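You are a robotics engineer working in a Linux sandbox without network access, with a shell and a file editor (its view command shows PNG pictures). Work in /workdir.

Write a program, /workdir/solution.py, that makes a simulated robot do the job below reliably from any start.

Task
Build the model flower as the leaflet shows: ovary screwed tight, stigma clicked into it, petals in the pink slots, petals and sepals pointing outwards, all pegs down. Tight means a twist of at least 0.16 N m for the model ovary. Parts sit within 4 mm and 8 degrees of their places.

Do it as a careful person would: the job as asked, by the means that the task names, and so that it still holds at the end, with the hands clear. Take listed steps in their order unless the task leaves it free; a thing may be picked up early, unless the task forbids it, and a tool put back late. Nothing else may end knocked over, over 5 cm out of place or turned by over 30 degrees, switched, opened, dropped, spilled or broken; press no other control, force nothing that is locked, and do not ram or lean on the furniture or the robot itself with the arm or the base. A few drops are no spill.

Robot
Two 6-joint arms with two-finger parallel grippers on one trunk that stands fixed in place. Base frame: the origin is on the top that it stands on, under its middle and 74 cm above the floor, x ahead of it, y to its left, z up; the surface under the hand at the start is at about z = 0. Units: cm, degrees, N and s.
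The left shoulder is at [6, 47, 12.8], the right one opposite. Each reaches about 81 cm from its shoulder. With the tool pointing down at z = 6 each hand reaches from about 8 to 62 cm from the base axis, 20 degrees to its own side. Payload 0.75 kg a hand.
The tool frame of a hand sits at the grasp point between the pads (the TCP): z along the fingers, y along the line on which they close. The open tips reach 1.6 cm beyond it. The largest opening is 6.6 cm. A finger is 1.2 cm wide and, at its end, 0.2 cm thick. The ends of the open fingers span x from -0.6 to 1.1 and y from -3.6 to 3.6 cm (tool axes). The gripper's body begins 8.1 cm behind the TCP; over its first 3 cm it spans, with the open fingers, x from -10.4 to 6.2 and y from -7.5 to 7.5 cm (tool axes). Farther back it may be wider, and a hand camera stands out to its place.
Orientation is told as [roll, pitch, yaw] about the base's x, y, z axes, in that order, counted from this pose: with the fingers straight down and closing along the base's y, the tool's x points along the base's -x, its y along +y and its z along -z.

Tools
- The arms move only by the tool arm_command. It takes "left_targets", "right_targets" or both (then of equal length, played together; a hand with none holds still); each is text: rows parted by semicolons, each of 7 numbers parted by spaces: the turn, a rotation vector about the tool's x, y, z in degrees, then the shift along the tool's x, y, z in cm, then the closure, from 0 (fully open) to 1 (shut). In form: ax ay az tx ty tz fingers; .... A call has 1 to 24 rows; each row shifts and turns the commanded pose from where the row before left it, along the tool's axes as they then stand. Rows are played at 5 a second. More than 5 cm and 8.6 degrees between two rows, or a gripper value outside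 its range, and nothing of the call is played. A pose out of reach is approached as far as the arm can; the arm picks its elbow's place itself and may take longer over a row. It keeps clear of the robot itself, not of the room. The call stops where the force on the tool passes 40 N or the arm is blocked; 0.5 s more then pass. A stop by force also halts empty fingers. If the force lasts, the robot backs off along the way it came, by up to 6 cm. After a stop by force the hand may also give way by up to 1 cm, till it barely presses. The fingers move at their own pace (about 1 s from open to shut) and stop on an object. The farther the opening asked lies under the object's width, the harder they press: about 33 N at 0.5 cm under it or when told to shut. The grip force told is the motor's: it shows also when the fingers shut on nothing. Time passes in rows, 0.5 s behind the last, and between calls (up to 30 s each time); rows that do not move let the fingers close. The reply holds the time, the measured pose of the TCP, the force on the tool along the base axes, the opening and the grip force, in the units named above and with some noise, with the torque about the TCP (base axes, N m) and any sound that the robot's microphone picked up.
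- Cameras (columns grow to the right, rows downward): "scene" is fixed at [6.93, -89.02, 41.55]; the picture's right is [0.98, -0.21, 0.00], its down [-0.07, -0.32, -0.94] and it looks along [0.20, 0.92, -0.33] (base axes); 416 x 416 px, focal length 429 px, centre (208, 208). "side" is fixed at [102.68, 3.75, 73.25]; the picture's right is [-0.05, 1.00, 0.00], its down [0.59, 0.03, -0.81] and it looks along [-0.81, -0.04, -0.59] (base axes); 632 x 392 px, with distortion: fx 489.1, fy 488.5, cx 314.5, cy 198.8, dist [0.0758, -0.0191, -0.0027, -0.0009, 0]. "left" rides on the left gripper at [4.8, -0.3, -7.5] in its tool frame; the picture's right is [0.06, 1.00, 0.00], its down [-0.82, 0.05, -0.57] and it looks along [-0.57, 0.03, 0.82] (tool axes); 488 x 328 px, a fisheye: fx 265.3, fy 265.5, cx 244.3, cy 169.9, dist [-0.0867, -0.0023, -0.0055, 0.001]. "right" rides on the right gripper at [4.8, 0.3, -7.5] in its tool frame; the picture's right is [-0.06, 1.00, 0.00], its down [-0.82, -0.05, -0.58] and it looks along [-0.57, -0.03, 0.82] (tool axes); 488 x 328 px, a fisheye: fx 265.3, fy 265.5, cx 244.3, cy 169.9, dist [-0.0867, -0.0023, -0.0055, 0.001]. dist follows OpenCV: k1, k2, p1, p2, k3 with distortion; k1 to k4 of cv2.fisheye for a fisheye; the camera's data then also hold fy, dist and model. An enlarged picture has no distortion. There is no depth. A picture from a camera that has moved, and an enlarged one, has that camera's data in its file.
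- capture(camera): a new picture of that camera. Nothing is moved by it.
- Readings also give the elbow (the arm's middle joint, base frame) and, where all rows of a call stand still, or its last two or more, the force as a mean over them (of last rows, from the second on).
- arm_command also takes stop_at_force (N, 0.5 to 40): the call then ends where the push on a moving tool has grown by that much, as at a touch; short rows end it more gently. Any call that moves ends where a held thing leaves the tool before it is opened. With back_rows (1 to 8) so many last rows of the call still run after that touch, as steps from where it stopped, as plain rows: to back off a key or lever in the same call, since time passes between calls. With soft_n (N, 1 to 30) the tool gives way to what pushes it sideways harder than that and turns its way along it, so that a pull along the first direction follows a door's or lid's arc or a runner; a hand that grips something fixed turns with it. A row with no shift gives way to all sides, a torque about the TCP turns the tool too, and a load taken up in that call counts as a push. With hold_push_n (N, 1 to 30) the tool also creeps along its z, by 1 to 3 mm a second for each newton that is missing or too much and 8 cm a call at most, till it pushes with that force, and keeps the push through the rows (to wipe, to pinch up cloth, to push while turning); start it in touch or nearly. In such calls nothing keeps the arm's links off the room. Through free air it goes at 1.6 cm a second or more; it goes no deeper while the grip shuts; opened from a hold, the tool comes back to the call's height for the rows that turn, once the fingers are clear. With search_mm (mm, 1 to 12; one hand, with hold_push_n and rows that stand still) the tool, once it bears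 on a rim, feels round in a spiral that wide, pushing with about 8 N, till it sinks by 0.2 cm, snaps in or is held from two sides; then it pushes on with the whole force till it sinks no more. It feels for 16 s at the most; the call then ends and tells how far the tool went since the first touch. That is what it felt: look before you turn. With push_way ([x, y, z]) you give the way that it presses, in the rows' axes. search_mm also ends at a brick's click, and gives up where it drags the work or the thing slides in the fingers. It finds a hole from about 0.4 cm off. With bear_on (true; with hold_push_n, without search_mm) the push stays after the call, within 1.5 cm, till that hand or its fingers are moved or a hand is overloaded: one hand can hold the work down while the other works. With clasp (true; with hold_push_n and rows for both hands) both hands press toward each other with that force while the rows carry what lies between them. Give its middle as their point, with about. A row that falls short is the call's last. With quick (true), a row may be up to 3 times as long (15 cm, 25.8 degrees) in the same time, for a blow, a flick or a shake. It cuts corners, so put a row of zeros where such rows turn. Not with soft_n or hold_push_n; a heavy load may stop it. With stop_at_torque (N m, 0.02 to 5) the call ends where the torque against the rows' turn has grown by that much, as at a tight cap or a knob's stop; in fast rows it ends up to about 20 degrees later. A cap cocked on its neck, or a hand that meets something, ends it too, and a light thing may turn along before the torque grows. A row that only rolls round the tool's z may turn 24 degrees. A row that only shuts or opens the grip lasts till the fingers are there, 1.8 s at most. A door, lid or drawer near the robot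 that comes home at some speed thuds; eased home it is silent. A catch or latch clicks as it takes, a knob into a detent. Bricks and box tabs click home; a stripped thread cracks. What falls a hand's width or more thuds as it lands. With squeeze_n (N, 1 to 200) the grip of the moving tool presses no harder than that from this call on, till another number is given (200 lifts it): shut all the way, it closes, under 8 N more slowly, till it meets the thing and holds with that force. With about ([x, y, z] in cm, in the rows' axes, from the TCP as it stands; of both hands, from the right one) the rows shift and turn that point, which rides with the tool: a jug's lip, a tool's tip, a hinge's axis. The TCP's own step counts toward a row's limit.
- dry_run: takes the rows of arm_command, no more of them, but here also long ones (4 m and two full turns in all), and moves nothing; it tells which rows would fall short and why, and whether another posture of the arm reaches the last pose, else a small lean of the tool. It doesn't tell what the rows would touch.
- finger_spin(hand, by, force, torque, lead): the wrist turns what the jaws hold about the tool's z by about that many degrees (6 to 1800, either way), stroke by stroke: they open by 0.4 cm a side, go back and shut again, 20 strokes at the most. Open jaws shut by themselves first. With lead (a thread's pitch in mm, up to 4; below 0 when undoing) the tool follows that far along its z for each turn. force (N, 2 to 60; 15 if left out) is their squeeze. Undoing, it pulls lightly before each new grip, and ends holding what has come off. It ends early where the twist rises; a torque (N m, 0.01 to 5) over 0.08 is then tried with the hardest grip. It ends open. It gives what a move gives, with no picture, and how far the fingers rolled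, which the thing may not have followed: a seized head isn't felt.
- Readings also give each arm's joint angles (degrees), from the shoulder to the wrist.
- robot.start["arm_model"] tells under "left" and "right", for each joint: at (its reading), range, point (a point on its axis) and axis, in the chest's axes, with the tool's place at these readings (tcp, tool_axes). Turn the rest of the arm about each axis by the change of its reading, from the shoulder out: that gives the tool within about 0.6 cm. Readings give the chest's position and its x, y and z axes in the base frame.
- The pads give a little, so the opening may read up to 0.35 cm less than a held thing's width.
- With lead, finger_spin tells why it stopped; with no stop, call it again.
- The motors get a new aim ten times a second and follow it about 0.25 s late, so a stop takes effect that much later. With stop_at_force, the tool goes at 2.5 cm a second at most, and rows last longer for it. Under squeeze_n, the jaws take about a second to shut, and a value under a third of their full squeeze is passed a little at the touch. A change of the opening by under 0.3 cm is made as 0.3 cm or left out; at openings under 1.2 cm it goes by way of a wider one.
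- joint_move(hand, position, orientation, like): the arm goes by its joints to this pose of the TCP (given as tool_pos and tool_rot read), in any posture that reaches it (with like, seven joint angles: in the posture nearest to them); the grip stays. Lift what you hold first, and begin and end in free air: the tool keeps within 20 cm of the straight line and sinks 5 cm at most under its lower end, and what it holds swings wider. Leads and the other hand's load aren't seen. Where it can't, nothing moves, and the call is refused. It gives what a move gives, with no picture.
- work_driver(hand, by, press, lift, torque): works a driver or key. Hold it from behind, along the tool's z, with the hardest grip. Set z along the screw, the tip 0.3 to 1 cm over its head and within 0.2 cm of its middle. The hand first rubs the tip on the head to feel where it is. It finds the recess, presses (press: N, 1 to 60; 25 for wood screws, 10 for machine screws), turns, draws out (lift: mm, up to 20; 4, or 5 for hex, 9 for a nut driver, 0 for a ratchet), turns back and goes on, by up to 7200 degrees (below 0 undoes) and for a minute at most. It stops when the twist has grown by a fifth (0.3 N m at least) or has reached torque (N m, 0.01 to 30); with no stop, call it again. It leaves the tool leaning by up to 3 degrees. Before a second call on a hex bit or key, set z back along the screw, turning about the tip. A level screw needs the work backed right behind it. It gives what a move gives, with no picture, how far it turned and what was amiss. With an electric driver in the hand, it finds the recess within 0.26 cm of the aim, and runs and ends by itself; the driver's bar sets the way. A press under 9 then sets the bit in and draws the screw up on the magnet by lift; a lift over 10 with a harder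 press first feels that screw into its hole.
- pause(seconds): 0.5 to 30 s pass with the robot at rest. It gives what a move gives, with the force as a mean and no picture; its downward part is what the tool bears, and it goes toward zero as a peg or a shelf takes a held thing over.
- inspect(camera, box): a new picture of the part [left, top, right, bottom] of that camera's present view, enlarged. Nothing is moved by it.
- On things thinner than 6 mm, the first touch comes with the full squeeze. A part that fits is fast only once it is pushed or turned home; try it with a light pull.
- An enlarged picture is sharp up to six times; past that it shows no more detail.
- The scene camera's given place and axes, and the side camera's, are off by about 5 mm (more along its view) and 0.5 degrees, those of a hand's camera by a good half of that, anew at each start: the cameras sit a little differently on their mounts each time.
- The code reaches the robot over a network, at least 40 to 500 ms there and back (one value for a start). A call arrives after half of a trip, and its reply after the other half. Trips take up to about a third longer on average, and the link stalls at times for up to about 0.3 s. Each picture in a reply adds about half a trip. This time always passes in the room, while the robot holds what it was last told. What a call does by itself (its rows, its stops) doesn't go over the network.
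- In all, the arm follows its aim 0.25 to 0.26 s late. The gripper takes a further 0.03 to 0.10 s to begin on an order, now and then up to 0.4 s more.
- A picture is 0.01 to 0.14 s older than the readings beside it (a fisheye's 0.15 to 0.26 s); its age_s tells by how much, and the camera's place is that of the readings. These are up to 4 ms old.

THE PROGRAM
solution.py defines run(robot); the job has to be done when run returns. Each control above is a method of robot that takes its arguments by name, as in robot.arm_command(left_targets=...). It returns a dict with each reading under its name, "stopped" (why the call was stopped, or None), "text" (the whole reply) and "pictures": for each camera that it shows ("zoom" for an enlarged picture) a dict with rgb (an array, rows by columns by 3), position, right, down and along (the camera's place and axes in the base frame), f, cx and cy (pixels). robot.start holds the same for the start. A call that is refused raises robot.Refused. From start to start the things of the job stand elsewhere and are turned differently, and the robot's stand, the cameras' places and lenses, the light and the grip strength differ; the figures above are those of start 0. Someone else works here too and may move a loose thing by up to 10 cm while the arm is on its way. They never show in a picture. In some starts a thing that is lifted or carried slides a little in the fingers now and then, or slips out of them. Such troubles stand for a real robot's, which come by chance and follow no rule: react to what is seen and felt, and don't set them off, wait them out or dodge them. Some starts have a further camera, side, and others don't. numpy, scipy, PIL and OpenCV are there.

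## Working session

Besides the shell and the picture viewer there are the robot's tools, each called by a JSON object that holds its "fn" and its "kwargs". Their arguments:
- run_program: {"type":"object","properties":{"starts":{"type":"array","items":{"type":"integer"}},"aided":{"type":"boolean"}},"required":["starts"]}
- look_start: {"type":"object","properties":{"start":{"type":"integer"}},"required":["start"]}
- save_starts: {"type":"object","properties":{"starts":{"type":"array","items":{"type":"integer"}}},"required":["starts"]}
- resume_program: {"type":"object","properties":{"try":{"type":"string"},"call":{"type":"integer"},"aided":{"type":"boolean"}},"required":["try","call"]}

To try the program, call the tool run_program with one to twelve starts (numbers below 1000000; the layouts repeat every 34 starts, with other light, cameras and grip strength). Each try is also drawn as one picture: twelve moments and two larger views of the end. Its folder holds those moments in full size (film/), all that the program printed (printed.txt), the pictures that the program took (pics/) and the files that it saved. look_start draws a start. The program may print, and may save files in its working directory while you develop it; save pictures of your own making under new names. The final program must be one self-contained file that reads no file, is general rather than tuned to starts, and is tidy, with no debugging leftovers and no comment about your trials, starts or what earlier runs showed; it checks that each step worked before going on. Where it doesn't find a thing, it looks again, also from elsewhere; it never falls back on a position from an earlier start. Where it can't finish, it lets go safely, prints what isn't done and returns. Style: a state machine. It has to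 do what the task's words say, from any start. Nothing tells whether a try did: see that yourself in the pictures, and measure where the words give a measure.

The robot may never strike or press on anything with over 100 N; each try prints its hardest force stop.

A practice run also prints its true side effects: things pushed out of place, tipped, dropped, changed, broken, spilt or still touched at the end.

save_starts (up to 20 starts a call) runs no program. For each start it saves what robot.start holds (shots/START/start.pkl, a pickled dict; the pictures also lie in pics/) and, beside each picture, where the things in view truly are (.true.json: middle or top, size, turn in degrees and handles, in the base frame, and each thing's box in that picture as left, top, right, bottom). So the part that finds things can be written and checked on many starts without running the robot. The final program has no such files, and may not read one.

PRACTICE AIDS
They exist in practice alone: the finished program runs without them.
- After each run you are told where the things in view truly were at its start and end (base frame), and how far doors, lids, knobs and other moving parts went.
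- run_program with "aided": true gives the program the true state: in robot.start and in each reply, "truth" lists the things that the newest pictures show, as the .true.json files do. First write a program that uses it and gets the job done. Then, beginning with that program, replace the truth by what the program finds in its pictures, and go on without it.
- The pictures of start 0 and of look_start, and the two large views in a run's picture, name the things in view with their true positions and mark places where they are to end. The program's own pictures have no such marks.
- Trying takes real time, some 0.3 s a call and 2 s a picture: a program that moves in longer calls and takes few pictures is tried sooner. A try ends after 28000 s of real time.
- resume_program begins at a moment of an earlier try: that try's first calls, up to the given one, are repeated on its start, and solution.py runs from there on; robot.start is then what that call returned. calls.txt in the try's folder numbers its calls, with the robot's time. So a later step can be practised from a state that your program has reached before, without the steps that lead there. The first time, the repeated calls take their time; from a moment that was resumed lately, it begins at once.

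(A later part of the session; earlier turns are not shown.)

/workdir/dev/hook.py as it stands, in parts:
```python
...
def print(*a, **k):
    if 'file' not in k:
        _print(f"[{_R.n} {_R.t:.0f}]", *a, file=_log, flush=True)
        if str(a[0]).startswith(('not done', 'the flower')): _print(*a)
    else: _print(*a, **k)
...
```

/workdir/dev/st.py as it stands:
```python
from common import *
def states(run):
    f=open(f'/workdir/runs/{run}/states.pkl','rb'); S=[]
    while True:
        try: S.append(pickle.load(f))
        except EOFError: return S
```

View /tmp/m.png

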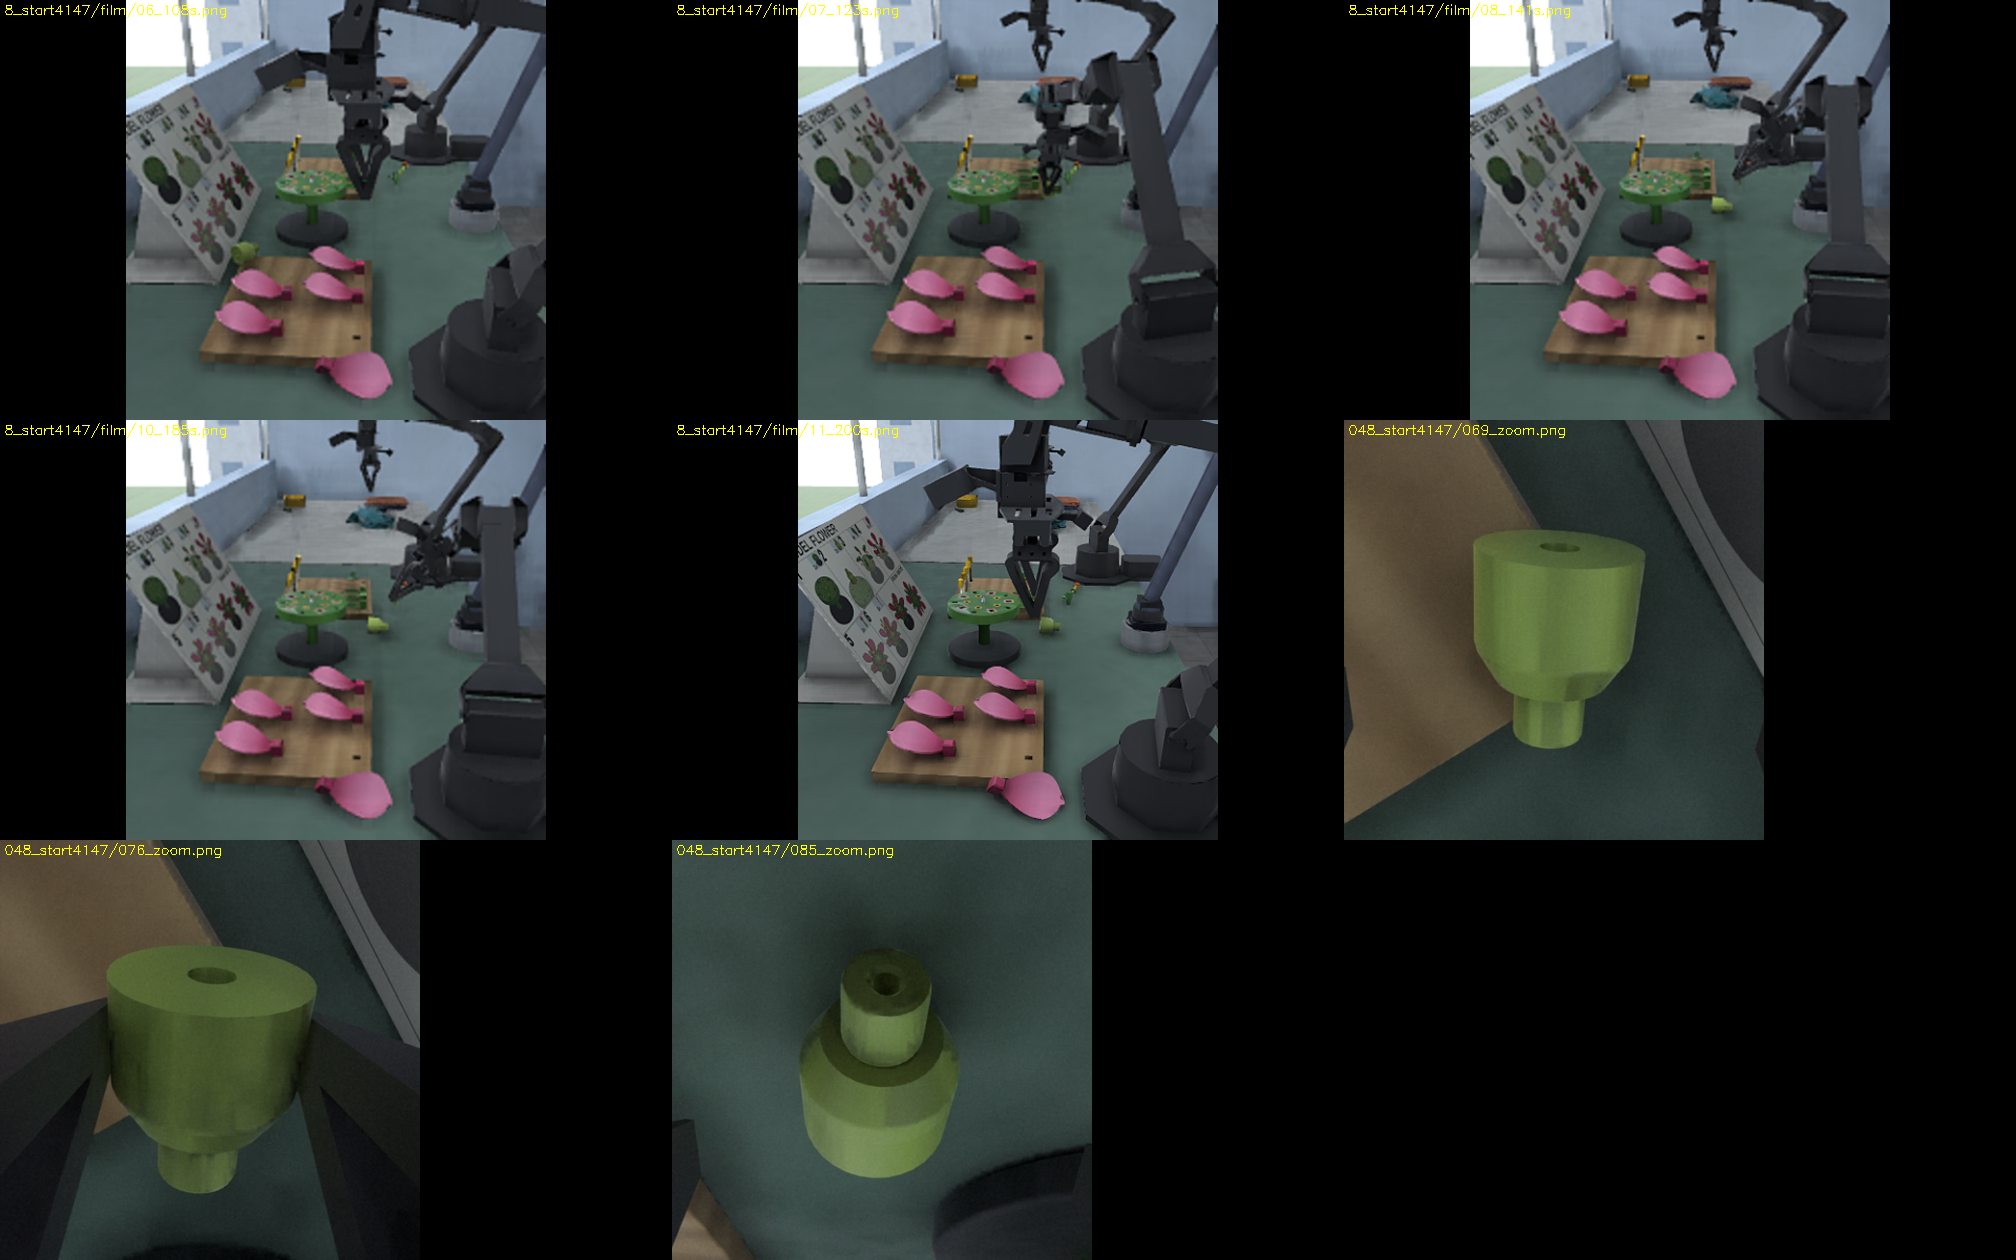

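```bash
cd /workdir && cat dev/hook.py dev/e7.py; cat src/a_geom.py | sed -n 85,157p; grep -n "def route" -A62 src/f_scene.py; grep -n "def within_reach" -A16 src/*.py
```

```text
# ---- development hook (not part of the final program)
import glob, pickle as _pickle, time as _time, base64 as _b64, traceback as _tb
np.set_printoptions(precision=2, suppress=True, linewidth=170)
_log = open('log.txt', 'w')
def L(*a):
    print(f"[{_R.n} {_R.t:.0f}]", *[round(float(x), 2) if isinstance(x, (float, np.floating)) else x for x in a], file=_log, flush=True)
EXPOSE = {}
def _expose(o, camera=None):
    for name, p in o.get('pictures', {}).items():
        g = EXPOSE.get(camera if name == 'zoom' else name)
        if g:
            rng = np.random.default_rng(1); x = p['rgb'].astype(np.float32); soft = cv2.GaussianBlur(x, (0, 0), 1.0)
            x = np.minimum((cv2.medianBlur(p['rgb'], 3) * .5 + .5 * x) * g, 255) + rng.normal(0, 2 if g > 1 else 2.5, x.shape)
            p['rgb'] = np.clip(x, 0, 255).astype(np.uint8)
    return o
class Rec:
    def __init__(s, robot):
        global _R; _R = s
        s._r = robot; s.start = _expose(robot.start); s.Refused = robot.Refused; s.truth = robot.start.get('truth')
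        s._f = open('calls.pkl', 'wb'); _pickle.dump(robot.start, s._f); s.t = 0; s.n = 0; s.npic = 0
    def __getattr__(s, name):
        def call(**kw):
            s.n += 1
            try: o = _expose(getattr(s._r, name)(**kw), kw.get('camera'))
            except s.Refused as e:
                _pickle.dump((name, kw, str(e)), s._f); s._f.flush(); raise
            _pickle.dump((name, kw, o), s._f); s._f.flush(); s.t = o.get('t', s.t); s.truth = o.get('truth', s.truth)
            s.npic += name in ('capture', 'inspect')
            txt = o.get('text', '')
            for line in txt.splitlines():
                if 'sound' in line.lower() or 'heard' in line.lower(): L('SOUND', line)
            if o.get('stopped'): L('STOPPED', o['stopped'])
            return o
        return call
def _overlay(v, things, others=(), text=''):
    im = np.clip(v.image, 0, 255).astype(np.uint8)[..., ::-1].copy(); hid = v.triangles([*others, *v.blockers])
    for S, T in things:
        o = Outline(v, S, T, hid, 240, True)
        if len(o.spots) < 3: continue
        d, c = find_edges(v, o.spots, o.normals, o.tints, 2, o.outer)
        for s, cc, ou in zip(o.spots, c, o.outer):
            cv2.circle(im, tuple(np.round(s * 4).astype(int).tolist()), 3, ((255, 255, 255) if cc > .08 else (0, 0, 255)) if ou else (255, 200, 0), -1, cv2.LINE_AA, 2)
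    cv2.putText(im, text, (4, 16), 0, .5, (0, 255, 255)); return im
_last = {}
_Fit_init = Fit.__init__
def _fit_init(s, shapes, guess, views, reach, doubt=(1, 1, 1, 20, 20, 20), others=(), riders=(), *a, **k):
    _Fit_init(s, shapes, guess, views, reach, doubt, others, riders, *a, **k); _last['fits'] = _last.get('fits', [])[-40:] + [(s, guess, others, list(views[0].blockers) if views else [])]
Fit.__init__ = _fit_init
def _sight(name):
    f = getattr(Job, name)
    def g(s, *a, **k):
        _last['fits'] = []; o = f(s, *a, **k)
        if _last['fits']:
            fit, guess, others, blockers = max(_last['fits'], key=lambda x: x[0].trust(*(MARKS.tints if name == 'sight_stand' else x[0].shapes[0].tints[:1]))); v = fit.views[0]
            L('   ', name, *([a[0].kind.name, o] if name == 'sight_fitted' else [] if name == 'sight_part' else [o]), 'pic', _R.npic, f'q {fit.quality:.2f} t {fit.trust(*(MARKS.tints if name == "sight_stand" else fit.shapes[0].tints[:1])):.2f} seen {fit.seen:.2f} n{len(_last["fits"])}', untwist(inv(_last['fits'][0][1] @ fit.pivot) @ fit.pose @ fit.pivot))
            keep = v.blockers; v.blockers = blockers
            cv2.imwrite(f'o{_R.npic:03d}_{name[6:]}{len(glob.glob("o%03d_%s*" % (_R.npic, name[6:]))) or ""}.jpg', _overlay(v, [(S, fit.pose) for S in fit.shapes], [*others, *((S, fit.pose @ T) for S, T in fit.riders)], f'{_R.npic} {name} {fit.quality:.2f}')); v.blockers = keep
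        return o
    setattr(Job, name, g)
for _n in dir(Job):
    if _n.startswith('sight_'): _sight(_n)
_trim = Arm.trim
def _trim2(s, T, point, bounds, *a, **k):
    n = _R.n; e = s.miss(s.joints, T, point); o = _trim(s, T, point, bounds, *a, **k)
    L('    trim', _R.n - n, o, e, '->', s.miss(s.joints, T, point)); return o
Arm.trim = _trim2
def _gname(g): return f"{azimuth(g.tool[:3,1])-90:.0f}/{angle_between(g.tool[:3,2],-EZ):.0f}"
REGAIN = False
def _dump(job):
    K = lambda p: (p.kind.name, p.pose, [(f.arm.hand, p.kind.grasps.index(f.grasp)) for f in p.failures], p.moves)
    d = dict(arms={a.hand: {k: v for k, v in a.__dict__.items() if k not in ('robot', 'reply', 'lens')} for a in job.arms}, lens={a.hand: {k: (v if k != 'rgb' else v.shape) for k, v in a.lens.items()} for a in job.arms},
             scene=(job.scene.stand, job.scene.leaflet, job.scene.boards, [K(p) for p in job.scene.loose], [K(p) for p in job.scene.fitted]),
             job={k: v for k, v in job.__dict__.items() if k not in ('robot', 'arms', 'scene', 'arm', 'parked', 'plan', 'visits', 'abandoned')}, arm=job.arm.hand, parked=[a.hand for a in job.parked], n=_R.n)
    for a in d['arms'].values(): a['chain'] = dict(a['chain'].__dict__)
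    p = job.plan
    d['plan'] = p and (K(p.part), p.pick.arm.hand, p.part.kind.grasps.index(p.pick.grasp), p.pick.tool, None if p.seat is None else [s is p.seat for s in p.part.kind.seats].index(True), p.spot, p.place)
    return d
def _load(robot, d):
    job = Job.__new__(Job); job.robot = robot; job.arms = []; job.__dict__.update(tight=True, clicked=False, inspected=False, drags=[.09])
    for h in HANDS:
        a = Arm.__new__(Arm); a.heard = ''; a.reply = robot.start; a.__dict__.update(d['arms'][h]); c = Chain.__new__(Chain); c.__dict__.update(a.chain); a.chain = c
        if 'gains' not in d['arms'][h] or REGAIN: a.gains = Arm(robot, h).gains
        a.robot = robot; a.lens = dict(d['lens'][h]); a.lens['rgb'] = np.zeros(a.lens['rgb'], np.uint8); job.arms.append(a)
    def P(t): p = Part(KINDS[t[0]], t[1]); p.moves = t[3]; p.failures = [Move(0, A[h], p.kind.grasps[g]) for h, g in (t[2] or [])] if not isinstance(t[2], int) else []; return p
    A = {a.hand: a for a in job.arms}; sc = job.scene = Scene(job.arms); sc.stand, sc.leaflet, sc.boards = d['scene'][:3]; sc.loose = [P(t) for t in d['scene'][3]]; sc.fitted = [P(t) for t in d['scene'][4]]
    job.__dict__.update(d['job']); job.arm = A[d['arm']]; job.parked = {A[h] for h in d['parked']}; job.visits = collections.Counter(); job.abandoned = set(); job.plan = None
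    if d['plan']:
        t, h, g, tool, seat, spot = d['plan'][:6]; part = next((p for p in sc.loose + sc.fitted if p.kind.name == t[0] and np.allclose(p.pose, t[1])), None) or P(t)
        job.plan = Plan(0, part, Move(0, A[h], part.kind.grasps[g], tool), None if seat is None else part.kind.seats[seat], spot); job.plan.place = d['plan'][6] if len(d['plan']) > 6 else tool @ (np.eye(4) if job.held is None else job.held)
    return job
def STOP(job, state): return False
def drive(job, state):
    sf = open('states.pkl', 'wb')
    while state is not None and not STOP(job, state):
        name = state.__name__; _pickle.dump((name, _dump(job)), sf); sf.flush(); t0 = _time.process_time()
        L(name.upper(), *([job.plan.part.kind.name, job.plan.part.centre.round(1), job.plan.part.pose[2, :3].round(1), job.plan.pick.arm.hand, _gname(job.plan.pick.grasp), job.plan.cost, 'RELAY' if job.plan.seat is None else ''] if name == 'fetch' else []))
        state = job.step(state)
        if name in ('inspect', 'finish'): L('  fitted', collections.Counter(p.kind.name for p in job.scene.fitted), 'loose', [(p.kind.name, p.centre.round(1)) for p in job.scene.loose])
        if _time.process_time() - t0 > 4: L('  cpu', _time.process_time() - t0)
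        if name == 'calibrate': L('  cal', job.scene.stand is not None and untwist(job.scene.stand), *[a.offsets for a in job.arms])
        if name == 'survey': L('  missing', {k.name: job.scene.missing(k) for k in KINDS.values() if job.scene.missing(k)}, 'boards', len(job.scene.boards), 'leaflet', job.scene.leaflet is not None)
        if name == 'fetch': L('    opening', job.arm.opening)
    _pickle.dump((state and state.__name__, _dump(job)), sf); sf.flush(); L('END')
    return state
_print = print
def print(*a, **k):
    if 'file' not in k:
        _print(f"[{_R.n} {_R.t:.0f}]", *a, file=_log, flush=True)
        if str(a[0]).startswith(('not done', 'the flower')): _print(*a)
    else: _print(*a, **k)
RESUME = None
def run(robot):
    robot = Rec(robot)
    try:
        if RESUME is None: job = Job(robot); state = job.calibrate
        else:
            name, d = _pickle.loads(_b64.b64decode(RESUME)); job = _load(robot, d); state = getattr(job, name)
        AFTER(job, drive(job, state))
    except Exception:
        L(_tb.format_exc()); raise
    finally: _print('t', _R.t, 'calls', _R.n, 'pics', _R.npic)
def AFTER(job, state): pass
def STOP(job,state): return _R.t>1500
def angle_between(a, b):
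    return math.degrees(math.acos(min(1, max(-1, float(unit(a) @ unit(b))))))


def frame(z, x, p=(0, 0, 0)):
    """Pose with this z axis and with its x axis as near to x as can be."""
    z = unit(z)
    x = unit(np.asarray(x, float) - z * (z @ x))
    return pose(np.column_stack([x, np.cross(z, x), z]), p)


def heading(deg):
    return np.array([math.cos(math.radians(deg)), math.sin(math.radians(deg)), 0.0])


def azimuth(v):
    return math.degrees(math.atan2(v[1], v[0]))


def rot_y(deg):
    c, s = math.cos(math.radians(deg)), math.sin(math.radians(deg))
    return np.array([[c, 0, s], [0, 1, 0], [-s, 0, c]])


def rot_z(deg):
    c, s = math.cos(math.radians(deg)), math.sin(math.radians(deg))
    return np.array([[c, -s, 0], [s, c, 0], [0, 0, 1]])


# ---------------------------------------------------------------- kinematics

class Chain:
    """Closed-form kinematics of one arm; joints: waist, shoulder, elbow, roll, pitch, spin."""

    def __init__(self, hand, start):
        model = start["arm_model"][hand]
        points = np.array(model["point"]) + start["chest position"]
        self.sign = 1 if hand == "right" else -1
        self.shoulder = points[1]
        self.upper = np.linalg.norm(points[3] - points[1])
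        self.fore = np.linalg.norm(points[5] - points[3])
        self.tool = np.linalg.norm(np.array(model["tcp"]) - model["point"][5])
        rise = (points[3] - points[1]) @ rot_z(self.sign * model["at"][0])
        self.kink = math.degrees(math.atan2(rise[0], rise[2])) - model["at"][1]
        self.limits = np.delete(np.array(model["range"]), 2, axis=0)

    def links(self, q):
        """Elbow, wrist and the tool's pose."""
        waist = rot_z(self.sign * q[0])
        elbow = self.shoulder + self.upper * (waist @ rot_y(q[1] + self.kink))[:, 2]
        fore = waist @ rot_y(q[1] + q[2])
        wrist = elbow + self.fore * fore[:, 2]
        R = fore @ rot_z(self.sign * q[3]) @ rot_y(q[4]) @ rot_z(self.sign * q[5])
        return elbow, wrist, pose(R, wrist + self.tool * R[:, 2])

    def forward(self, q):
        return self.links(q)[2]

    def inverse(self, T):
        """Joint angles with the elbow up, or None where the arm is too short."""
        d = T[:3, 3] - self.tool * T[:3, 2] - self.shoulder
        length = np.linalg.norm(d)
        cos = (length ** 2 - self.upper ** 2 - self.fore ** 2) / (2 * self.upper * self.fore)
        if abs(cos) >= 1:
            return None
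        bend = math.acos(cos)
        lean = math.acos(d[2] / length) - math.atan2(self.fore * math.sin(bend), self.upper + self.fore * cos)
        waist, shoulder, elbow = azimuth(d), math.degrees(lean) - self.kink, math.degrees(bend) + self.kink
        W = (rot_z(waist) @ rot_y(shoulder + elbow)).T @ T[:3, :3]
        pitch = math.degrees(math.acos(min(1, max(-1, W[2, 2]))))
        roll = math.degrees(math.atan2(W[1, 2], W[0, 2]))
        spin = math.degrees(math.atan2(W[2, 1], -W[2, 0]))
        return np.array([self.sign * waist, shoulder, elbow, self.sign * roll, pitch, self.sign * spin])
250:    def route(self, arm, goal, load=np.zeros((0, 3))):
251-        """Joint angles that lead to the goal, over the things in the way; if need be the hand rises on a slant."""
252-        options = []
253-        asides = [0 * EX, *(distance * heading(angle) for distance in (5, 10) for angle in range(0, 360, 45))]
254-        for aside, level in itertools.product(asides, (0, 12, 17, 22, 26, 30, 35)):
255-            ends = [raised(arm, q, load, level, aside) for q in (arm.joints, goal)]
256-            path = [q for q in ends if q is not None] + [goal]
257-            options.append((self.along(arm, [arm.joints, *path], load), path))
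258-            if options[-1][0] >= 0:
259-                break
260-        return max(options, key=lambda option: option[0])[1]
261-
262-
263-def raised(arm, q, load, level, aside):
264-    """Joint angles that lift the hand and its load to this level and shift them aside, or None if they are above it."""
265-    T = arm.chain.forward(q)
266-    rise = level - apply(T, np.vstack([COARSE_HAND.points, load]))[:, 2].min()
267-    return within_reach(arm, shift(rise * EZ + aside) @ T) if rise > 1 else None
268-
269-
270-def within_reach(arm, T):
271-    """Joint angles for this pose, with the hand leaning out as far as it takes to get there."""
272-    outward = unit((T[:3, 3] - arm.chain.shoulder) * [1, 1, 0])
273-    for lean in (0, 6, 12, 20, 30, 45):
274-        q = arm.solve(pose(rot(lean * np.cross(outward, EZ)) @ T[:3, :3], T[:3, 3]))
275-        if q is not None:
276-            return q
277-    return None
src/f_scene.py:270:def within_reach(arm, T):
src/f_scene.py-271-    """Joint angles for this pose, with the hand leaning out as far as it takes to get there."""
src/f_scene.py-272-    outward = unit((T[:3, 3] - arm.chain.shoulder) * [1, 1, 0])
src/f_scene.py-273-    for lean in (0, 6, 12, 20, 30, 45):
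src/f_scene.py-274-        q = arm.solve(pose(rot(lean * np.cross(outward, EZ)) @ T[:3, :3], T[:3, 3]))
src/f_scene.py-275-        if q is not None:
src/f_scene.py-276-            return q
src/f_scene.py-277-    return None
```

```bash
cd /workdir && cat > solution.py <<'E'
def run(robot):
    print(robot.start["text"])
    print('-----')
    o = robot.arm_command(left_targets="0 0 0 0 0 0 0.1")
    print(o["text"])
    print('-----')
    o = robot.arm_command(left_targets="0 0 0 0 0 -1.5 0.1")
    print(o["text"])
E
```

```text
(no output)
```

{"fn": "resume_program", "kwargs": {"try": "048_start4147", "call": 69}}

```text
start 4147: the program ran to its end; ended at 139 s after 2 calls; force stops 0; side effects: none; picture: runs/049_start4147/film.png
truly, at the start (base frame, cm): flower model stand middle [33.8, 6.9, 6.3], turned -47.0 degrees; model petal middle [23.9, 48.2, 0.5], turned 81.0 degrees; model sepal middle [26.3, -13.6, 2.0], turned -88.0 degrees; model stamen middle [41.7, -13.2, 4.8], turned -88.0 degrees; model petal middle [27.4, 33.5, 2.8], turned -90.0 degrees; model sepal middle [26.4, -18.6, 2.0], turned -88.0 degrees; model stamen middle [41.8, -18.2, 4.8], turned -88.0 degrees; model petal middle [27.4, 24.9, 2.8], turned -90.0 degrees; model sepal middle [26.6, -23.6, 2.0], turned -88.0 degrees; model stamen middle [42.0, -23.2, 4.8], turned -88.0 degrees; model petal middle [38.4, 42.1, 2.8], turned -90.0 degrees; model sepal middle [15.8, -23.8, 0.9], turned -170.0 degrees; model stamen middle [42.1, -28.2, 4.8], turned -88.0 degrees; model petal middle [38.4, 33.5, 2.8], turned -90.0 degrees; model sepal middle [27.3, -35.6, 2.0], turned -5.0 degrees; model stamen middle [42.3, -33.2, 4.8], turned -88.0 degrees
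truly, at the end (base frame, cm): flower model stand middle [33.8, 6.9, 6.3], turned -47.0 degrees; model petal middle [23.9, 48.2, 0.5], turned 81.0 degrees; model sepal middle [26.3, -13.6, 2.0], turned -88.0 degrees; model stamen middle [41.7, -13.2, 4.8], turned -88.0 degrees; model petal middle [27.4, 33.5, 2.8], turned -90.0 degrees; model sepal middle [26.4, -18.6, 2.0], turned -88.0 degrees; model stamen middle [41.8, -18.2, 4.8], turned -88.0 degrees; model petal middle [27.4, 24.9, 2.8], turned -90.0 degrees; model sepal middle [26.6, -23.6, 2.0], turned -88.0 degrees; model stamen middle [42.0, -23.2, 4.8], turned -88.0 degrees; model petal middle [38.4, 42.1, 2.8], turned -90.0 degrees; model sepal middle [15.8, -23.8, 0.9], turned -170.0 degrees; model stamen middle [42.1, -28.2, 4.8], turned -88.0 degrees; model petal middle [38.4, 33.5, 2.8], turned -90.0 degrees; model sepal middle [27.3, -35.6, 2.0], turned -5.0 degrees; model stamen middle [42.3, -33.2, 4.8], turned -88.0 degrees
: [0.1, -0.9, 0.1]
left_torque: [0.09, 0.05, 0.02]
left_gripper_width: 6.57
left_finger_force: 0.2
left_joint angles: [94.9, 50.2, 0.0, 48.7, -51.6, 98.6, 87.8]
left_elbow: [3.72, 20.2, 27.37]
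left hand out of reach, approached as far as the arm can: row 4 (row 4: the arm would meet the robot's body; short by 1.1 cm and 0.0 degrees)
right_tool_pos: [22.99, -43.18, 27.08]
right_tool_rot: [3.8, 2.6, 0.7]
right_wrist_force: [1.6, 0.0, 1.0]
right_torque: [-0.04, 0.0, 0.03]
right_gripper_width: 6.59
right_finger_force: 0.1
right_joint angles: [8.0, -33.0, 0.0, 111.9, 4.3, 103.3, 8.2]
right_elbow: [-5.2, -48.59, 41.22]
left joints allow a turn about the tool's z of: [260.0, -80.0]
chest position: [-0.01, -0.01, 12.79]
chest axes: [[1.0, 0.0, 0.0], [0.0, 1.0, 0.0], [0.0, 0.0, 1.0]]
-----
t: 137.5
left_tool_pos: [17.04, -5.77, 11.07]
left_tool_rot: [25.4, -50.0, -19.2]
left_wrist_force: [-0.1, -1.0, 1.6]
left_mean force: [0.02, -1.04, 1.45]
left_torque: [0.05, 0.06, -0.02]
left_gripper_width: 5.99
left_finger_force: 0.0
left_joint angles: [94.9, 50.2, 0.0, 48.8, -51.7, 98.6, 87.8]
left_elbow: [3.72, 20.2, 27.37]
right_tool_pos: [22.99, -43.18, 27.08]
right_tool_rot: [3.8, 2.6, 0.7]
right_wrist_force: [0.7, 0.4, 0.5]
right_mean force: [0.72, 0.54, 0.48]
right_torque: [0.0, -0.03, 0.03]
right_gripper_width: 6.59
right_finger_force: 0.0
right_joint angles: [8.0, -33.0, 0.0, 111.9, 4.3, 103.3, 8.2]
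right_elbow: [-5.2, -48.59, 41.22]
left joints allow a turn about the tool's z of: [260.0, -80.0]
chest position: [-0.01, -0.01, 12.79]
chest axes: [[1.0, 0.0, 0.0], [0.0, 1.0, 0.0], [0.0, 0.0, 1.0]]
-----
t: 138.5
left_tool_pos: [17.03, -5.76, 10.91]
left_tool_rot: [25.7, -49.9, -19.5]
left_wrist_force: [0.5, 3.7, 0.2]
left_torque: [0.02, 0.05, 0.0]
left_gripper_width: 5.99
left_finger_force: 0.1
left_joint angles: [94.9, 50.4, 0.0, 48.8, -51.7, 98.6, 87.8]
left_elbow: [3.69, 20.2, 27.31]
left hand out of reach, approached as far as the arm can: row 1 (row 1: the arm would meet the robot's body; short by 1.5 cm and 0.0 degrees)
right_tool_pos: [22.99, -43.18, 27.08]
right_tool_rot: [3.8, 2.6, 0.7]
right_wrist_force: [0.4, 0.1, 0.7]
right_torque: [-0.05, -0.03, 0.02]
right_gripper_width: 6.59
right_finger_force: 0.1
right_joint angles: [8.0, -33.0, 0.0, 111.9, 4.3, 103.3, 8.2]
right_elbow: [-5.2, -48.59, 41.22]
left joints allow a turn about the tool's z of: [260.0, -80.0]
chest position: [-0.01, -0.01, 12.79]
chest axes: [[1.0, 0.0, 0.0], [0.0, 1.0, 0.0], [0.0, 0.0, 1.0]]
```

```bash
cd /workdir && sed -n 1,249p src/f_scene.py; grep -l "dry_run" dev/*.py
```

```text
# ---------------------------------------------------------------- kinds of parts and ways to hold them

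PAD = np.array([0.35, 0, 1.2])
SLACK, RELEASE = 0.55, 0.35  # room between each finger and a part on the way to it, and on letting go
GRAZE = 0.25  # the tips may come this much nearer to what lies under them than to other things


class Grasp:
    """The tool's pose in a part's axes, and the width of the part between the fingers."""

    def __init__(self, tool, width, cost=0.0):
        self.tool, self.width, self.cost = tool, width, cost
        self.wide = min(6.6, width + 3.2)

    def fits(self, cloud):
        """Whether the fingers can shut without meeting another piece of the part."""
        x, y, z = apply(inv(self.tool), cloud).T
        x0, x1, inner, outer = (np.interp(z, FINGER[:, 0], column) for column in FINGER.T[1:])
        beside = np.abs(y) - self.width / 2
        return not ((z < TIP[2] + 0.1) & (x > x0 - 0.1) & (x < x1 + 0.1)
                    & (beside > inner + 0.08) & (beside < outer + SLACK + 0.1)).any()


class Kind:
    """One kind of part.

    holds: rows of azimuths, leans toward the camera's side, point of contact, width and cost of its grasps.
    rests: directions of the part that point up when it lies still, the handiest first.
    depth: how far it sinks into its seat. squeeze: the hardest grip that it gets, in N.
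    Round parts are the same at any turn about their axis.
    """

    def __init__(self, name, shape, tints, grain, seats, depth, holds, rests, squeeze=200, is_round=False):
        self.name, self.shape, self.seats, self.depth, self.is_round = name, shape, seats, depth, is_round
        self.rests, self.squeeze = unit(rests), squeeze
        self.looks = Looks([shape], tints, [EZ, *rests], range(0, 360, 15), grain)
        if is_round:
            self.looks.usual = np.array([*{tuple(R[:, 2].round(3)): R for R in self.looks.usual}.values()])
        self.cloud, self.coarse = shape.cloud(0.25), shape.cloud(0.9)
        self.foot = shape.vertices[:, 2].min() * EZ
        self.spins = [turn([0, 0, angle]) for angle in (range(0, 360, 15) if is_round else [0])]
        grasps = [Grasp(pose(rot_z(around) @ rot_y(-lean) @ FINGERS_DOWN, contact) @ shift(-PAD), width,
                        cost + min(1, (lean / 70) ** 2))
                  for arounds, leans, contact, width, cost in holds for around in arounds for lean in leans]
        self.grasps = [grasp for grasp in grasps if grasp.fits(self.cloud)]

    def tidy(self, T):
        """Turns a round part about its axis so that its x axis points up, or ahead if it stands."""
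        return frame(T[:3, 2], EZ if abs(T[2, 2]) < 0.9 else EX, T[:3, 3]) if self.is_round else T

    def apart(self, A, B):
        """Distance and angle between two poses of a part."""
        distance = np.linalg.norm(apply(A, self.shape.centre) - apply(B, self.shape.centre))
        return np.array([distance, angle_between(A[:3, 2], B[:3, 2]) if self.is_round else gap(A, B)[1]])

    def sits(self, T, seat):
        """Whether a part at this pose is in that seat. Ovary and stigma stand higher until they are made fast."""
        distance, angle = self.apart(T, seat)
        return distance < (0.72 if self.name in ("ovary", "stigma") else 0.42) and angle < 7.5


LEANS = range(-50, 61, 10)
ASIDE = (-105, -90, -75, 75, 90, 105)
AROUND = (*ASIDE, -135, -120, 120, 135)
UNDER = range(120, 241, 20)
KINDS = {kind.name: kind for kind in [
    Kind("ovary", OVARY, ["lime"], 0.35, [np.eye(4)], 1.3,
         [([0], [*LEANS, *AROUND, 180], (0, 0, 1.3), 3.6, 0)],
         [EZ, EX, -EZ], is_round=True),
    Kind("sepal", SEPAL, ["leaf"], 0.35, SEPAL_SEATS, 1.35,
         [([0, 180], LEANS, (-0.1, 0, 1.05), 1.4, 0), ([90, 270], LEANS, (0, 0, 1.35), 1.6, 0.5),
          ([0, 180], [*ASIDE, *UNDER], (-0.1, 0, 0.6), 1.4, 0), ([90, 270], [*ASIDE, *UNDER], (0, 0, -0.85), 1.0, 0),
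          ([90, 270], ASIDE, (0, 0, 1.6), 1.6, 1)],
         [(-0.336, 0, 0.942), (0.247, 0.969, 0), (0.247, -0.969, 0), EX, (-0.207, 0, -0.978),
          (0.169, 0.932, 0.32), (0.169, -0.932, 0.32)]),
    Kind("petal", PETAL, ["pink"], 0.55, PETAL_SEATS, 1.35,
         [([0, 180], LEANS, (-0.2, 0, 1.05), 1.4, 0),
          ([0, 180], [*ASIDE, *UNDER], (-0.2, 0, 0.6), 1.4, 0), ([90, 270], [*ASIDE, *UNDER], (0, 0, -0.85), 1.0, 0)],
         [(-0.509, 0, 0.861), (0.426, 0.905, 0), (0.426, -0.905, 0), (0.231, 0, -0.973),
          (-0.488, 0.318, 0.813), (-0.488, -0.318, 0.813), (-0.3, 0, 0.95)], squeeze=16),
    Kind("stigma", STIGMA, ["orange", "lime"], 0.3, [shift([0, 0, 4.3])], 1.15,
         [([0], [*LEANS, *AROUND], (0, 0, 4.35), 1.82, 0), ([0], AROUND, (0, 0, 2.0), 0.86, 3)],
         [(0.999, 0, -0.04)], is_round=True),
    Kind("stamen", STAMEN, ["yellow", "cream"], 0.3, STAMEN_SEATS, 1.35,
         [([0], [*LEANS, *AROUND], (0, 0, 6.65), 1.3, 0), *(([0], AROUND, (0, 0, z), 0.6, 3) for z in (1.9, 4.0))],
         [(0.999, 0, -0.03)], is_round=True)]}
BOARD_LOOKS = Looks([BOARD], ["wood"], [EZ], range(-24, 25, 3), 0.8, level=True)


class Part:
    """A part and its pose: in the room while it is loose, in the disc's axes once it is fitted."""

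    def __init__(self, kind, T):
        self.kind, self.pose, self.failures, self.moves = kind, T, [], 0

    def bad_luck(self, hold):
        """Cost of trying a hold that is like those that have failed on this part."""
        angles = [gap(failed.grasp.tool, hold.grasp.tool)[1] for failed in self.failures if failed.arm is hold.arm]
        return 0.3 * len(self.failures) + 3 * sum(math.exp(-(angle / 15) ** 2) for angle in angles)

    @property
    def centre(self):
        return apply(self.pose, self.kind.shape.centre)


# ---------------------------------------------------------------- the scene and the room for the hand

class HandCloud:
    """Points on the hand; pads is the room that each of them wants round it."""

    def __init__(self, near, far, body):
        parts = []
        for side in (1, -1):
            finger = Shape([([[(x1, side * yi, z), (x0, side * yi, z), (x0, side * yo, z), (x1, side * yo, z)]
                              for z, x0, x1, yi, yo in FINGER], "dark")])
            fine, coarse = finger.cloud(near), finger.cloud(far)
            parts.append((np.vstack([fine[fine[:, 2] > -1], coarse[coarse[:, 2] <= -1]]), side, 0))
        for x0, x1, y, z0, z1 in HAND_BOXES:
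            parts.append((Shape([(box_rings(x0, x1, -y, y, z0, z1), "dark")]).cloud(body), 0, 0.25 * body))
        self.points = np.vstack([points for points, _, _ in parts])
        self.sides = np.concatenate([np.full(len(points), side) for points, side, _ in parts])
        self.pads = np.concatenate([pad + 0.035 * (TIP[2] - points[:, 2]) for points, _, pad in parts])

    def at(self, opening):
        return self.points + np.outer(self.sides * opening / 2, EY)


FINE_HAND, COARSE_HAND = HandCloud(0.35, 0.8, 2.4), HandCloud(1.0, 2.0, 3.6)


class Scene:
    """What is known of the things on the table."""

    def __init__(self, arms):
        self.arms, self.stand, self.leaflet = arms, None, None
        self.boards, self.loose, self.fitted = [], [], []

    def free_seats(self, kind):
        taken = [part.pose[:3, 3] for part in self.fitted if part.kind is kind]
        return [seat for seat in kind.seats if all(np.linalg.norm(seat[:3, 3] - p) > 1 for p in taken)]

    def missing(self, kind):
        return len(kind.seats) - sum(part.kind is kind for part in self.loose + self.fitted)

    def fitted_one(self, name):
        return next((part for part in self.fitted if part.kind.name == name), None)

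    def adopt(self, kind, T):
        """Notes a part that was found at this pose, as fitted if that is one of the free seats."""
        seat = next((seat for seat in self.free_seats(kind) if kind.sits(T, self.stand @ seat)), None)
        if seat is None:
            self.loose.append(Part(kind, self.settled(kind, T)))
        else:
            self.fitted.append(Part(kind, seat))

    def flower(self, without=None):
        """The fitted parts as posed shapes in the disc's axes."""
        return [(part.kind.shape, part.pose) for part in self.fitted if part is not without]

    def things(self, without=None):
        """The posed shapes that may hide something."""
        return [*((shape, self.stand) for shape in (DISC, MARKS, FOOT)), *((BOARD, T) for T in self.boards),
                *((shape, self.stand @ T) for shape, T in self.flower(without)),
                *((part.kind.shape, part.pose) for part in self.loose if part is not without)]

    def top(self):
        """The height of the flower as it is now."""
        return DISC_LEVEL + max([1.3, *(apply(T, shape.vertices)[:, 2].max() for shape, T in self.flower())])

    def solids(self, points):
        """Distance from the table, the boards, the leaflet, the stand and the robot's bases; below 0 inside."""
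        found = points[:, 2]
        boxes = [(T, (11.5, 13, BOARD_LEVEL)) for T in (T @ shift(-BOARD_LEVEL * EZ) for T in self.boards)]
        if self.leaflet is not None:
            boxes.append((self.leaflet @ LEAFLET_TILT @ shift([0.5, 0, 15]), (0.7, 21.3, 15.5)))
        for T, half in boxes:
            beyond = np.abs(apply(inv(T), points)) - half
            found = np.minimum(found, np.linalg.norm(np.maximum(beyond, 0), axis=1) + np.minimum(beyond.max(1), 0))
        mast = -0.25 * points[:, 2], 0  # it leans backward
        drums = [((0, 0), 5.6, -9, 9.0), (mast, 2.6, -9, 99)]
        for arm in self.arms:
            drums += [(arm.chain.shoulder[:2], 10.7, -9, 9.0), (arm.chain.shoulder[:2], 6.5, -9, 32)]
        if self.stand is not None:
            drums += [(self.stand[:2, 3], 7.1, DISC_LEVEL - 2, DISC_LEVEL), (self.stand[:2, 3], 7.5, -9, 2.2),
                      (self.stand[:2, 3], 1.2, -9, DISC_LEVEL)]
        for (x, y), radius, low, high in drums:
            aside = np.hypot(points[:, 0] - x, points[:, 1] - y) - radius
            above = np.abs(points[:, 2] - (low + high) / 2) - (high - low) / 2
            distance = np.hypot(np.maximum(aside, 0), np.maximum(above, 0)) + np.minimum(np.maximum(aside, above), 0)
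            found = np.minimum(found, distance)
        return found

    def search(self, kind, views, without=None):
        """A search for parts that distrusts poses in which they would reach into something solid, holes aside."""
        def oddness(T):
            points = apply(T, kind.coarse)
            return 0.3 * max(0, -(points[:, 2] if T[2, 2] > 0.97 else self.solids(points)).min() - 0.5)

        return Search(kind.looks, views, self.things(without), oddness)

    def settled(self, kind, T):
        """A measured pose, moved up or down onto what the part rests on."""
        for board in self.boards:
            x, y, z = apply(inv(board), T[:3, 3])
            if abs(x) < 10.8 and abs(y) < 12.3 and abs(z) < 0.7 and T[2, 2] > 0.97:
                return kind.tidy(shift(-z * EZ) @ T)
        rises = np.arange(0, 0.71, 0.05)
        sunk = [max(0, -self.solids(apply(T, kind.cloud) + rise * EZ).min()) + 0.6 * rise for rise in rises]
        return kind.tidy(shift(rises[np.argmin(sunk)] * EZ) @ T)


class Room:
    """The free room in a scene, leaving one part out."""

    def __init__(self, scene, without=None):
        self.scene = scene
        clouds = [apply(part.pose, part.kind.cloud) for part in scene.loose if part is not without]
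        clouds += [apply(scene.stand @ part.pose, part.kind.cloud) for part in scene.fitted if part is not without]
        self.tree = cKDTree(np.vstack([[(0, 0, -9)], *clouds]), balanced_tree=False)

    def parts(self, points, limit=2.5):
        return np.minimum(self.tree.query(points, distance_upper_bound=limit)[0], limit)

    def around(self, points, limit=2.5):
        return np.minimum(self.parts(points, limit), self.scene.solids(points))

    def for_hand(self, *stages):
        """The least room round the hand at some stages, each a pose of the tool and an opening."""
        points = np.vstack([apply(tool, FINE_HAND.at(opening)) for tool, opening in stages])
        room = np.minimum(self.parts(points), self.scene.solids(points + GRAZE * EZ))
        return (room.reshape(len(stages), -1) - FINE_HAND.pads).min()

    def along(self, arm, path, load):
        """How much more room there is along a path of joint angles than is wanted; less is wanted at its ends."""
        steps = np.vstack([np.linspace(a, b, int(np.abs(b - a)[:3].max() / 2 + np.abs(b - a).max() / 12) + 2)
                           for a, b in zip(path, path[1:])])
        body = np.vstack([COARSE_HAND.at(arm.opening), load])
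        points = np.array([apply(arm.chain.forward(q), body) for q in steps])
        from_ends = np.minimum(*(np.linalg.norm(points - points[k], axis=2) for k in (0, -1)))
        room = self.around(points.reshape(-1, 3), 3.5).reshape(from_ends.shape)
        other = next(other for other in self.scene.arms if other is not arm)
        _, wrist, tool = other.chain.links(other.joints)
        for point, radius in ((wrist, 5), (apply(tool, [-2, 0, -10]), 9), (tool[:3, 3], 4)):
            room = np.minimum(room, np.linalg.norm(points - point, axis=2) - radius)
        wanted = np.minimum(3.0, 0.8 * np.minimum(room[0], room[-1]) + 0.2 * from_ends)
        return (room - wanted).min()

dev/e10.py
dev/e8.py
```

```bash
cd /workdir && cat > /tmp/scan.py <<'E'
import glob,pickle,re,sys,collections
n=0
for f in sorted(glob.glob('runs/0[2-4]*/log.txt')):
    t=open(f).read()
    k=t.count('out of reach')
    if k: print(f,k)
E
python3 /tmp/scan.py; cat dev/off.py; cat dev/t19.py
```

```text
runs/026_start37/log.txt 1
runs/026_start65/log.txt 2
runs/027_start68/log.txt 1
runs/027_start81/log.txt 29
runs/027_start84/log.txt 1
runs/037_start149/log.txt 31
runs/042_start241/log.txt 13
"""offline job: off.job(run, state-call) and views of given pictures with the arm at that reading"""
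import sys; sys.path.insert(0,'/workdir/dev')
from st import *
import st as _st
_src=open('/workdir/dev/hook.py').read(); exec(_src[_src.index('REGAIN ='):_src.index('def STOP')])
exec(_src[_src.index('EXPOSE = {}'):_src.index('class Rec')])
_cache={}
def load(run):
    if run not in _cache: _cache[run]=(states(run),*calls(run))
    return _cache[run]
def job_at(run,n,name=None):
    S,st,L=load(run); name,d=[s for s in S if s[1]['n']<=n and (name is None or s[0]==name)][-1]
    return _load(Still(st),d)
def view_at(job,run,pic):
    S,st,L=load(run); k=0; last=None
    for i,(n,kw,o) in enumerate(L):
        if n in('capture','inspect'):
            k+=1
            if k==pic:
                for a in job.arms: a.note(last)
                a=job.arms[HANDS.index(kw['camera'])]; job.arm=a; p=list(o['pictures'].values())[0]
                return a.view(p if n=='inspect' else straightened(p))
        elif isinstance(o,dict) and 'left_tool_pos' in o: last=o
def call_of(run,pic):
    S,st,L=load(run); return [i+1 for i,c in enumerate(L) if c[0] in('capture','inspect')][pic-1]
load_job=_load
class Tape:
    class Refused(Exception): pass
    def __init__(s,st,L,n): s.start=st; s.L=L; s.n=n; s.pic=sum(c[0] in('capture','inspect') for c in L[:n])
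    def __getattr__(s,name):
        def call(**kw):
            c=s.L[s.n]
            if c[0]!=name: raise EOFError
            s.n+=1; s.pic+=name in('capture','inspect'); return c[2]
        return call
def taped(run,n,name=None):
    S,st,L=load(run); name,d=[s for s in S if s[1]['n']<=n and (name is None or s[0]==name)][-1]
    j=_load(Tape(st,L,d['n']),d)
    for a in j.arms: a.reply=next(c[2] for c in L[:d['n']][::-1] if isinstance(c[2],dict) and 'left_tool_pos' in c[2] and c[0] not in('capture','inspect'))
    return j
def gname(g): return f"{azimuth(g.tool[:3,1])-90:.0f}/{-math.degrees(math.atan2(np.cross(g.tool[:3,1],EZ)@g.tool[:3,2],-g.tool[2,2])):.0f}"
from common import *
from multiprocessing import Pool
SC=pickle.load(open('dev/scenes2.pkl','rb'))
def gname(g): return f"{azimuth(g.tool[:3,1])-90:.0f}/{-math.degrees(math.atan2(np.cross(g.tool[:3,1],EZ)@g.tool[:3,2],-g.tool[2,2])):.0f}"
def make(k):
    P,L,boards,loose,st=SC[k]
    arms=[Arm(Still(st),h) for h in HANDS]; sc=Scene(arms); sc.stand,sc.leaflet,sc.boards=P,L,boards
    sc.loose=[Part(KINDS[n],sc.settled(KINDS[n],T)) for n,T in loose]; return sc
def dry(k):
    sc=make(k); t0=time.time(); out=f"{k} {[round(np.linalg.norm((sc.stand[:3,3]-a.chain.shoulder)[:2])) for a in sc.arms]}"
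    for K in KINDS.values():
        line=[]
        if only and K.name not in only:
            for p,seat in zip([p for p in sc.loose if p.kind is K],K.seats): sc.loose.remove(p); sc.fitted.append(Part(K,seat))
            continue
        for it in range(14):
            if not any(p.kind is K for p in sc.loose): break
            pl=Planner(sc,K).choose()
            if pl is None:
                line.append('NONE'+str([(p.centre.round(0),p.pose[2,:3].round(1)) for p in sc.loose if p.kind is K]).replace('array',''))
                for p,seat in zip([p for p in sc.loose if p.kind is K],sc.free_seats(K)): sc.loose.remove(p); sc.fitted.append(Part(K,seat))
                break
            if pl.cost>lim or pl.spot is not None: line.append(f"{pl.pick.arm.hand[0]}{gname(pl.pick.grasp)}:{pl.cost:.1f}{'' if pl.spot is None else 'R'}")
            if pl.spot is None: sc.loose.remove(pl.part); sc.fitted.append(Part(K,pl.seat))
            else: pl.part.pose=pl.spot
        if line: out+=' | '+K.name[:3]+' '+' '.join(line)
    return out+f' ({time.time()-t0:.0f}s)'
only=[a for a in sys.argv[1:] if a in KINDS]; lim=0 if len(only)==1 else 2.5
if __name__=='__main__':
    for o in Pool(2).imap(dry,[int(a) for a in sys.argv[1:] if a.isdigit()] or sorted(SC)): print(o,flush=True)
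```

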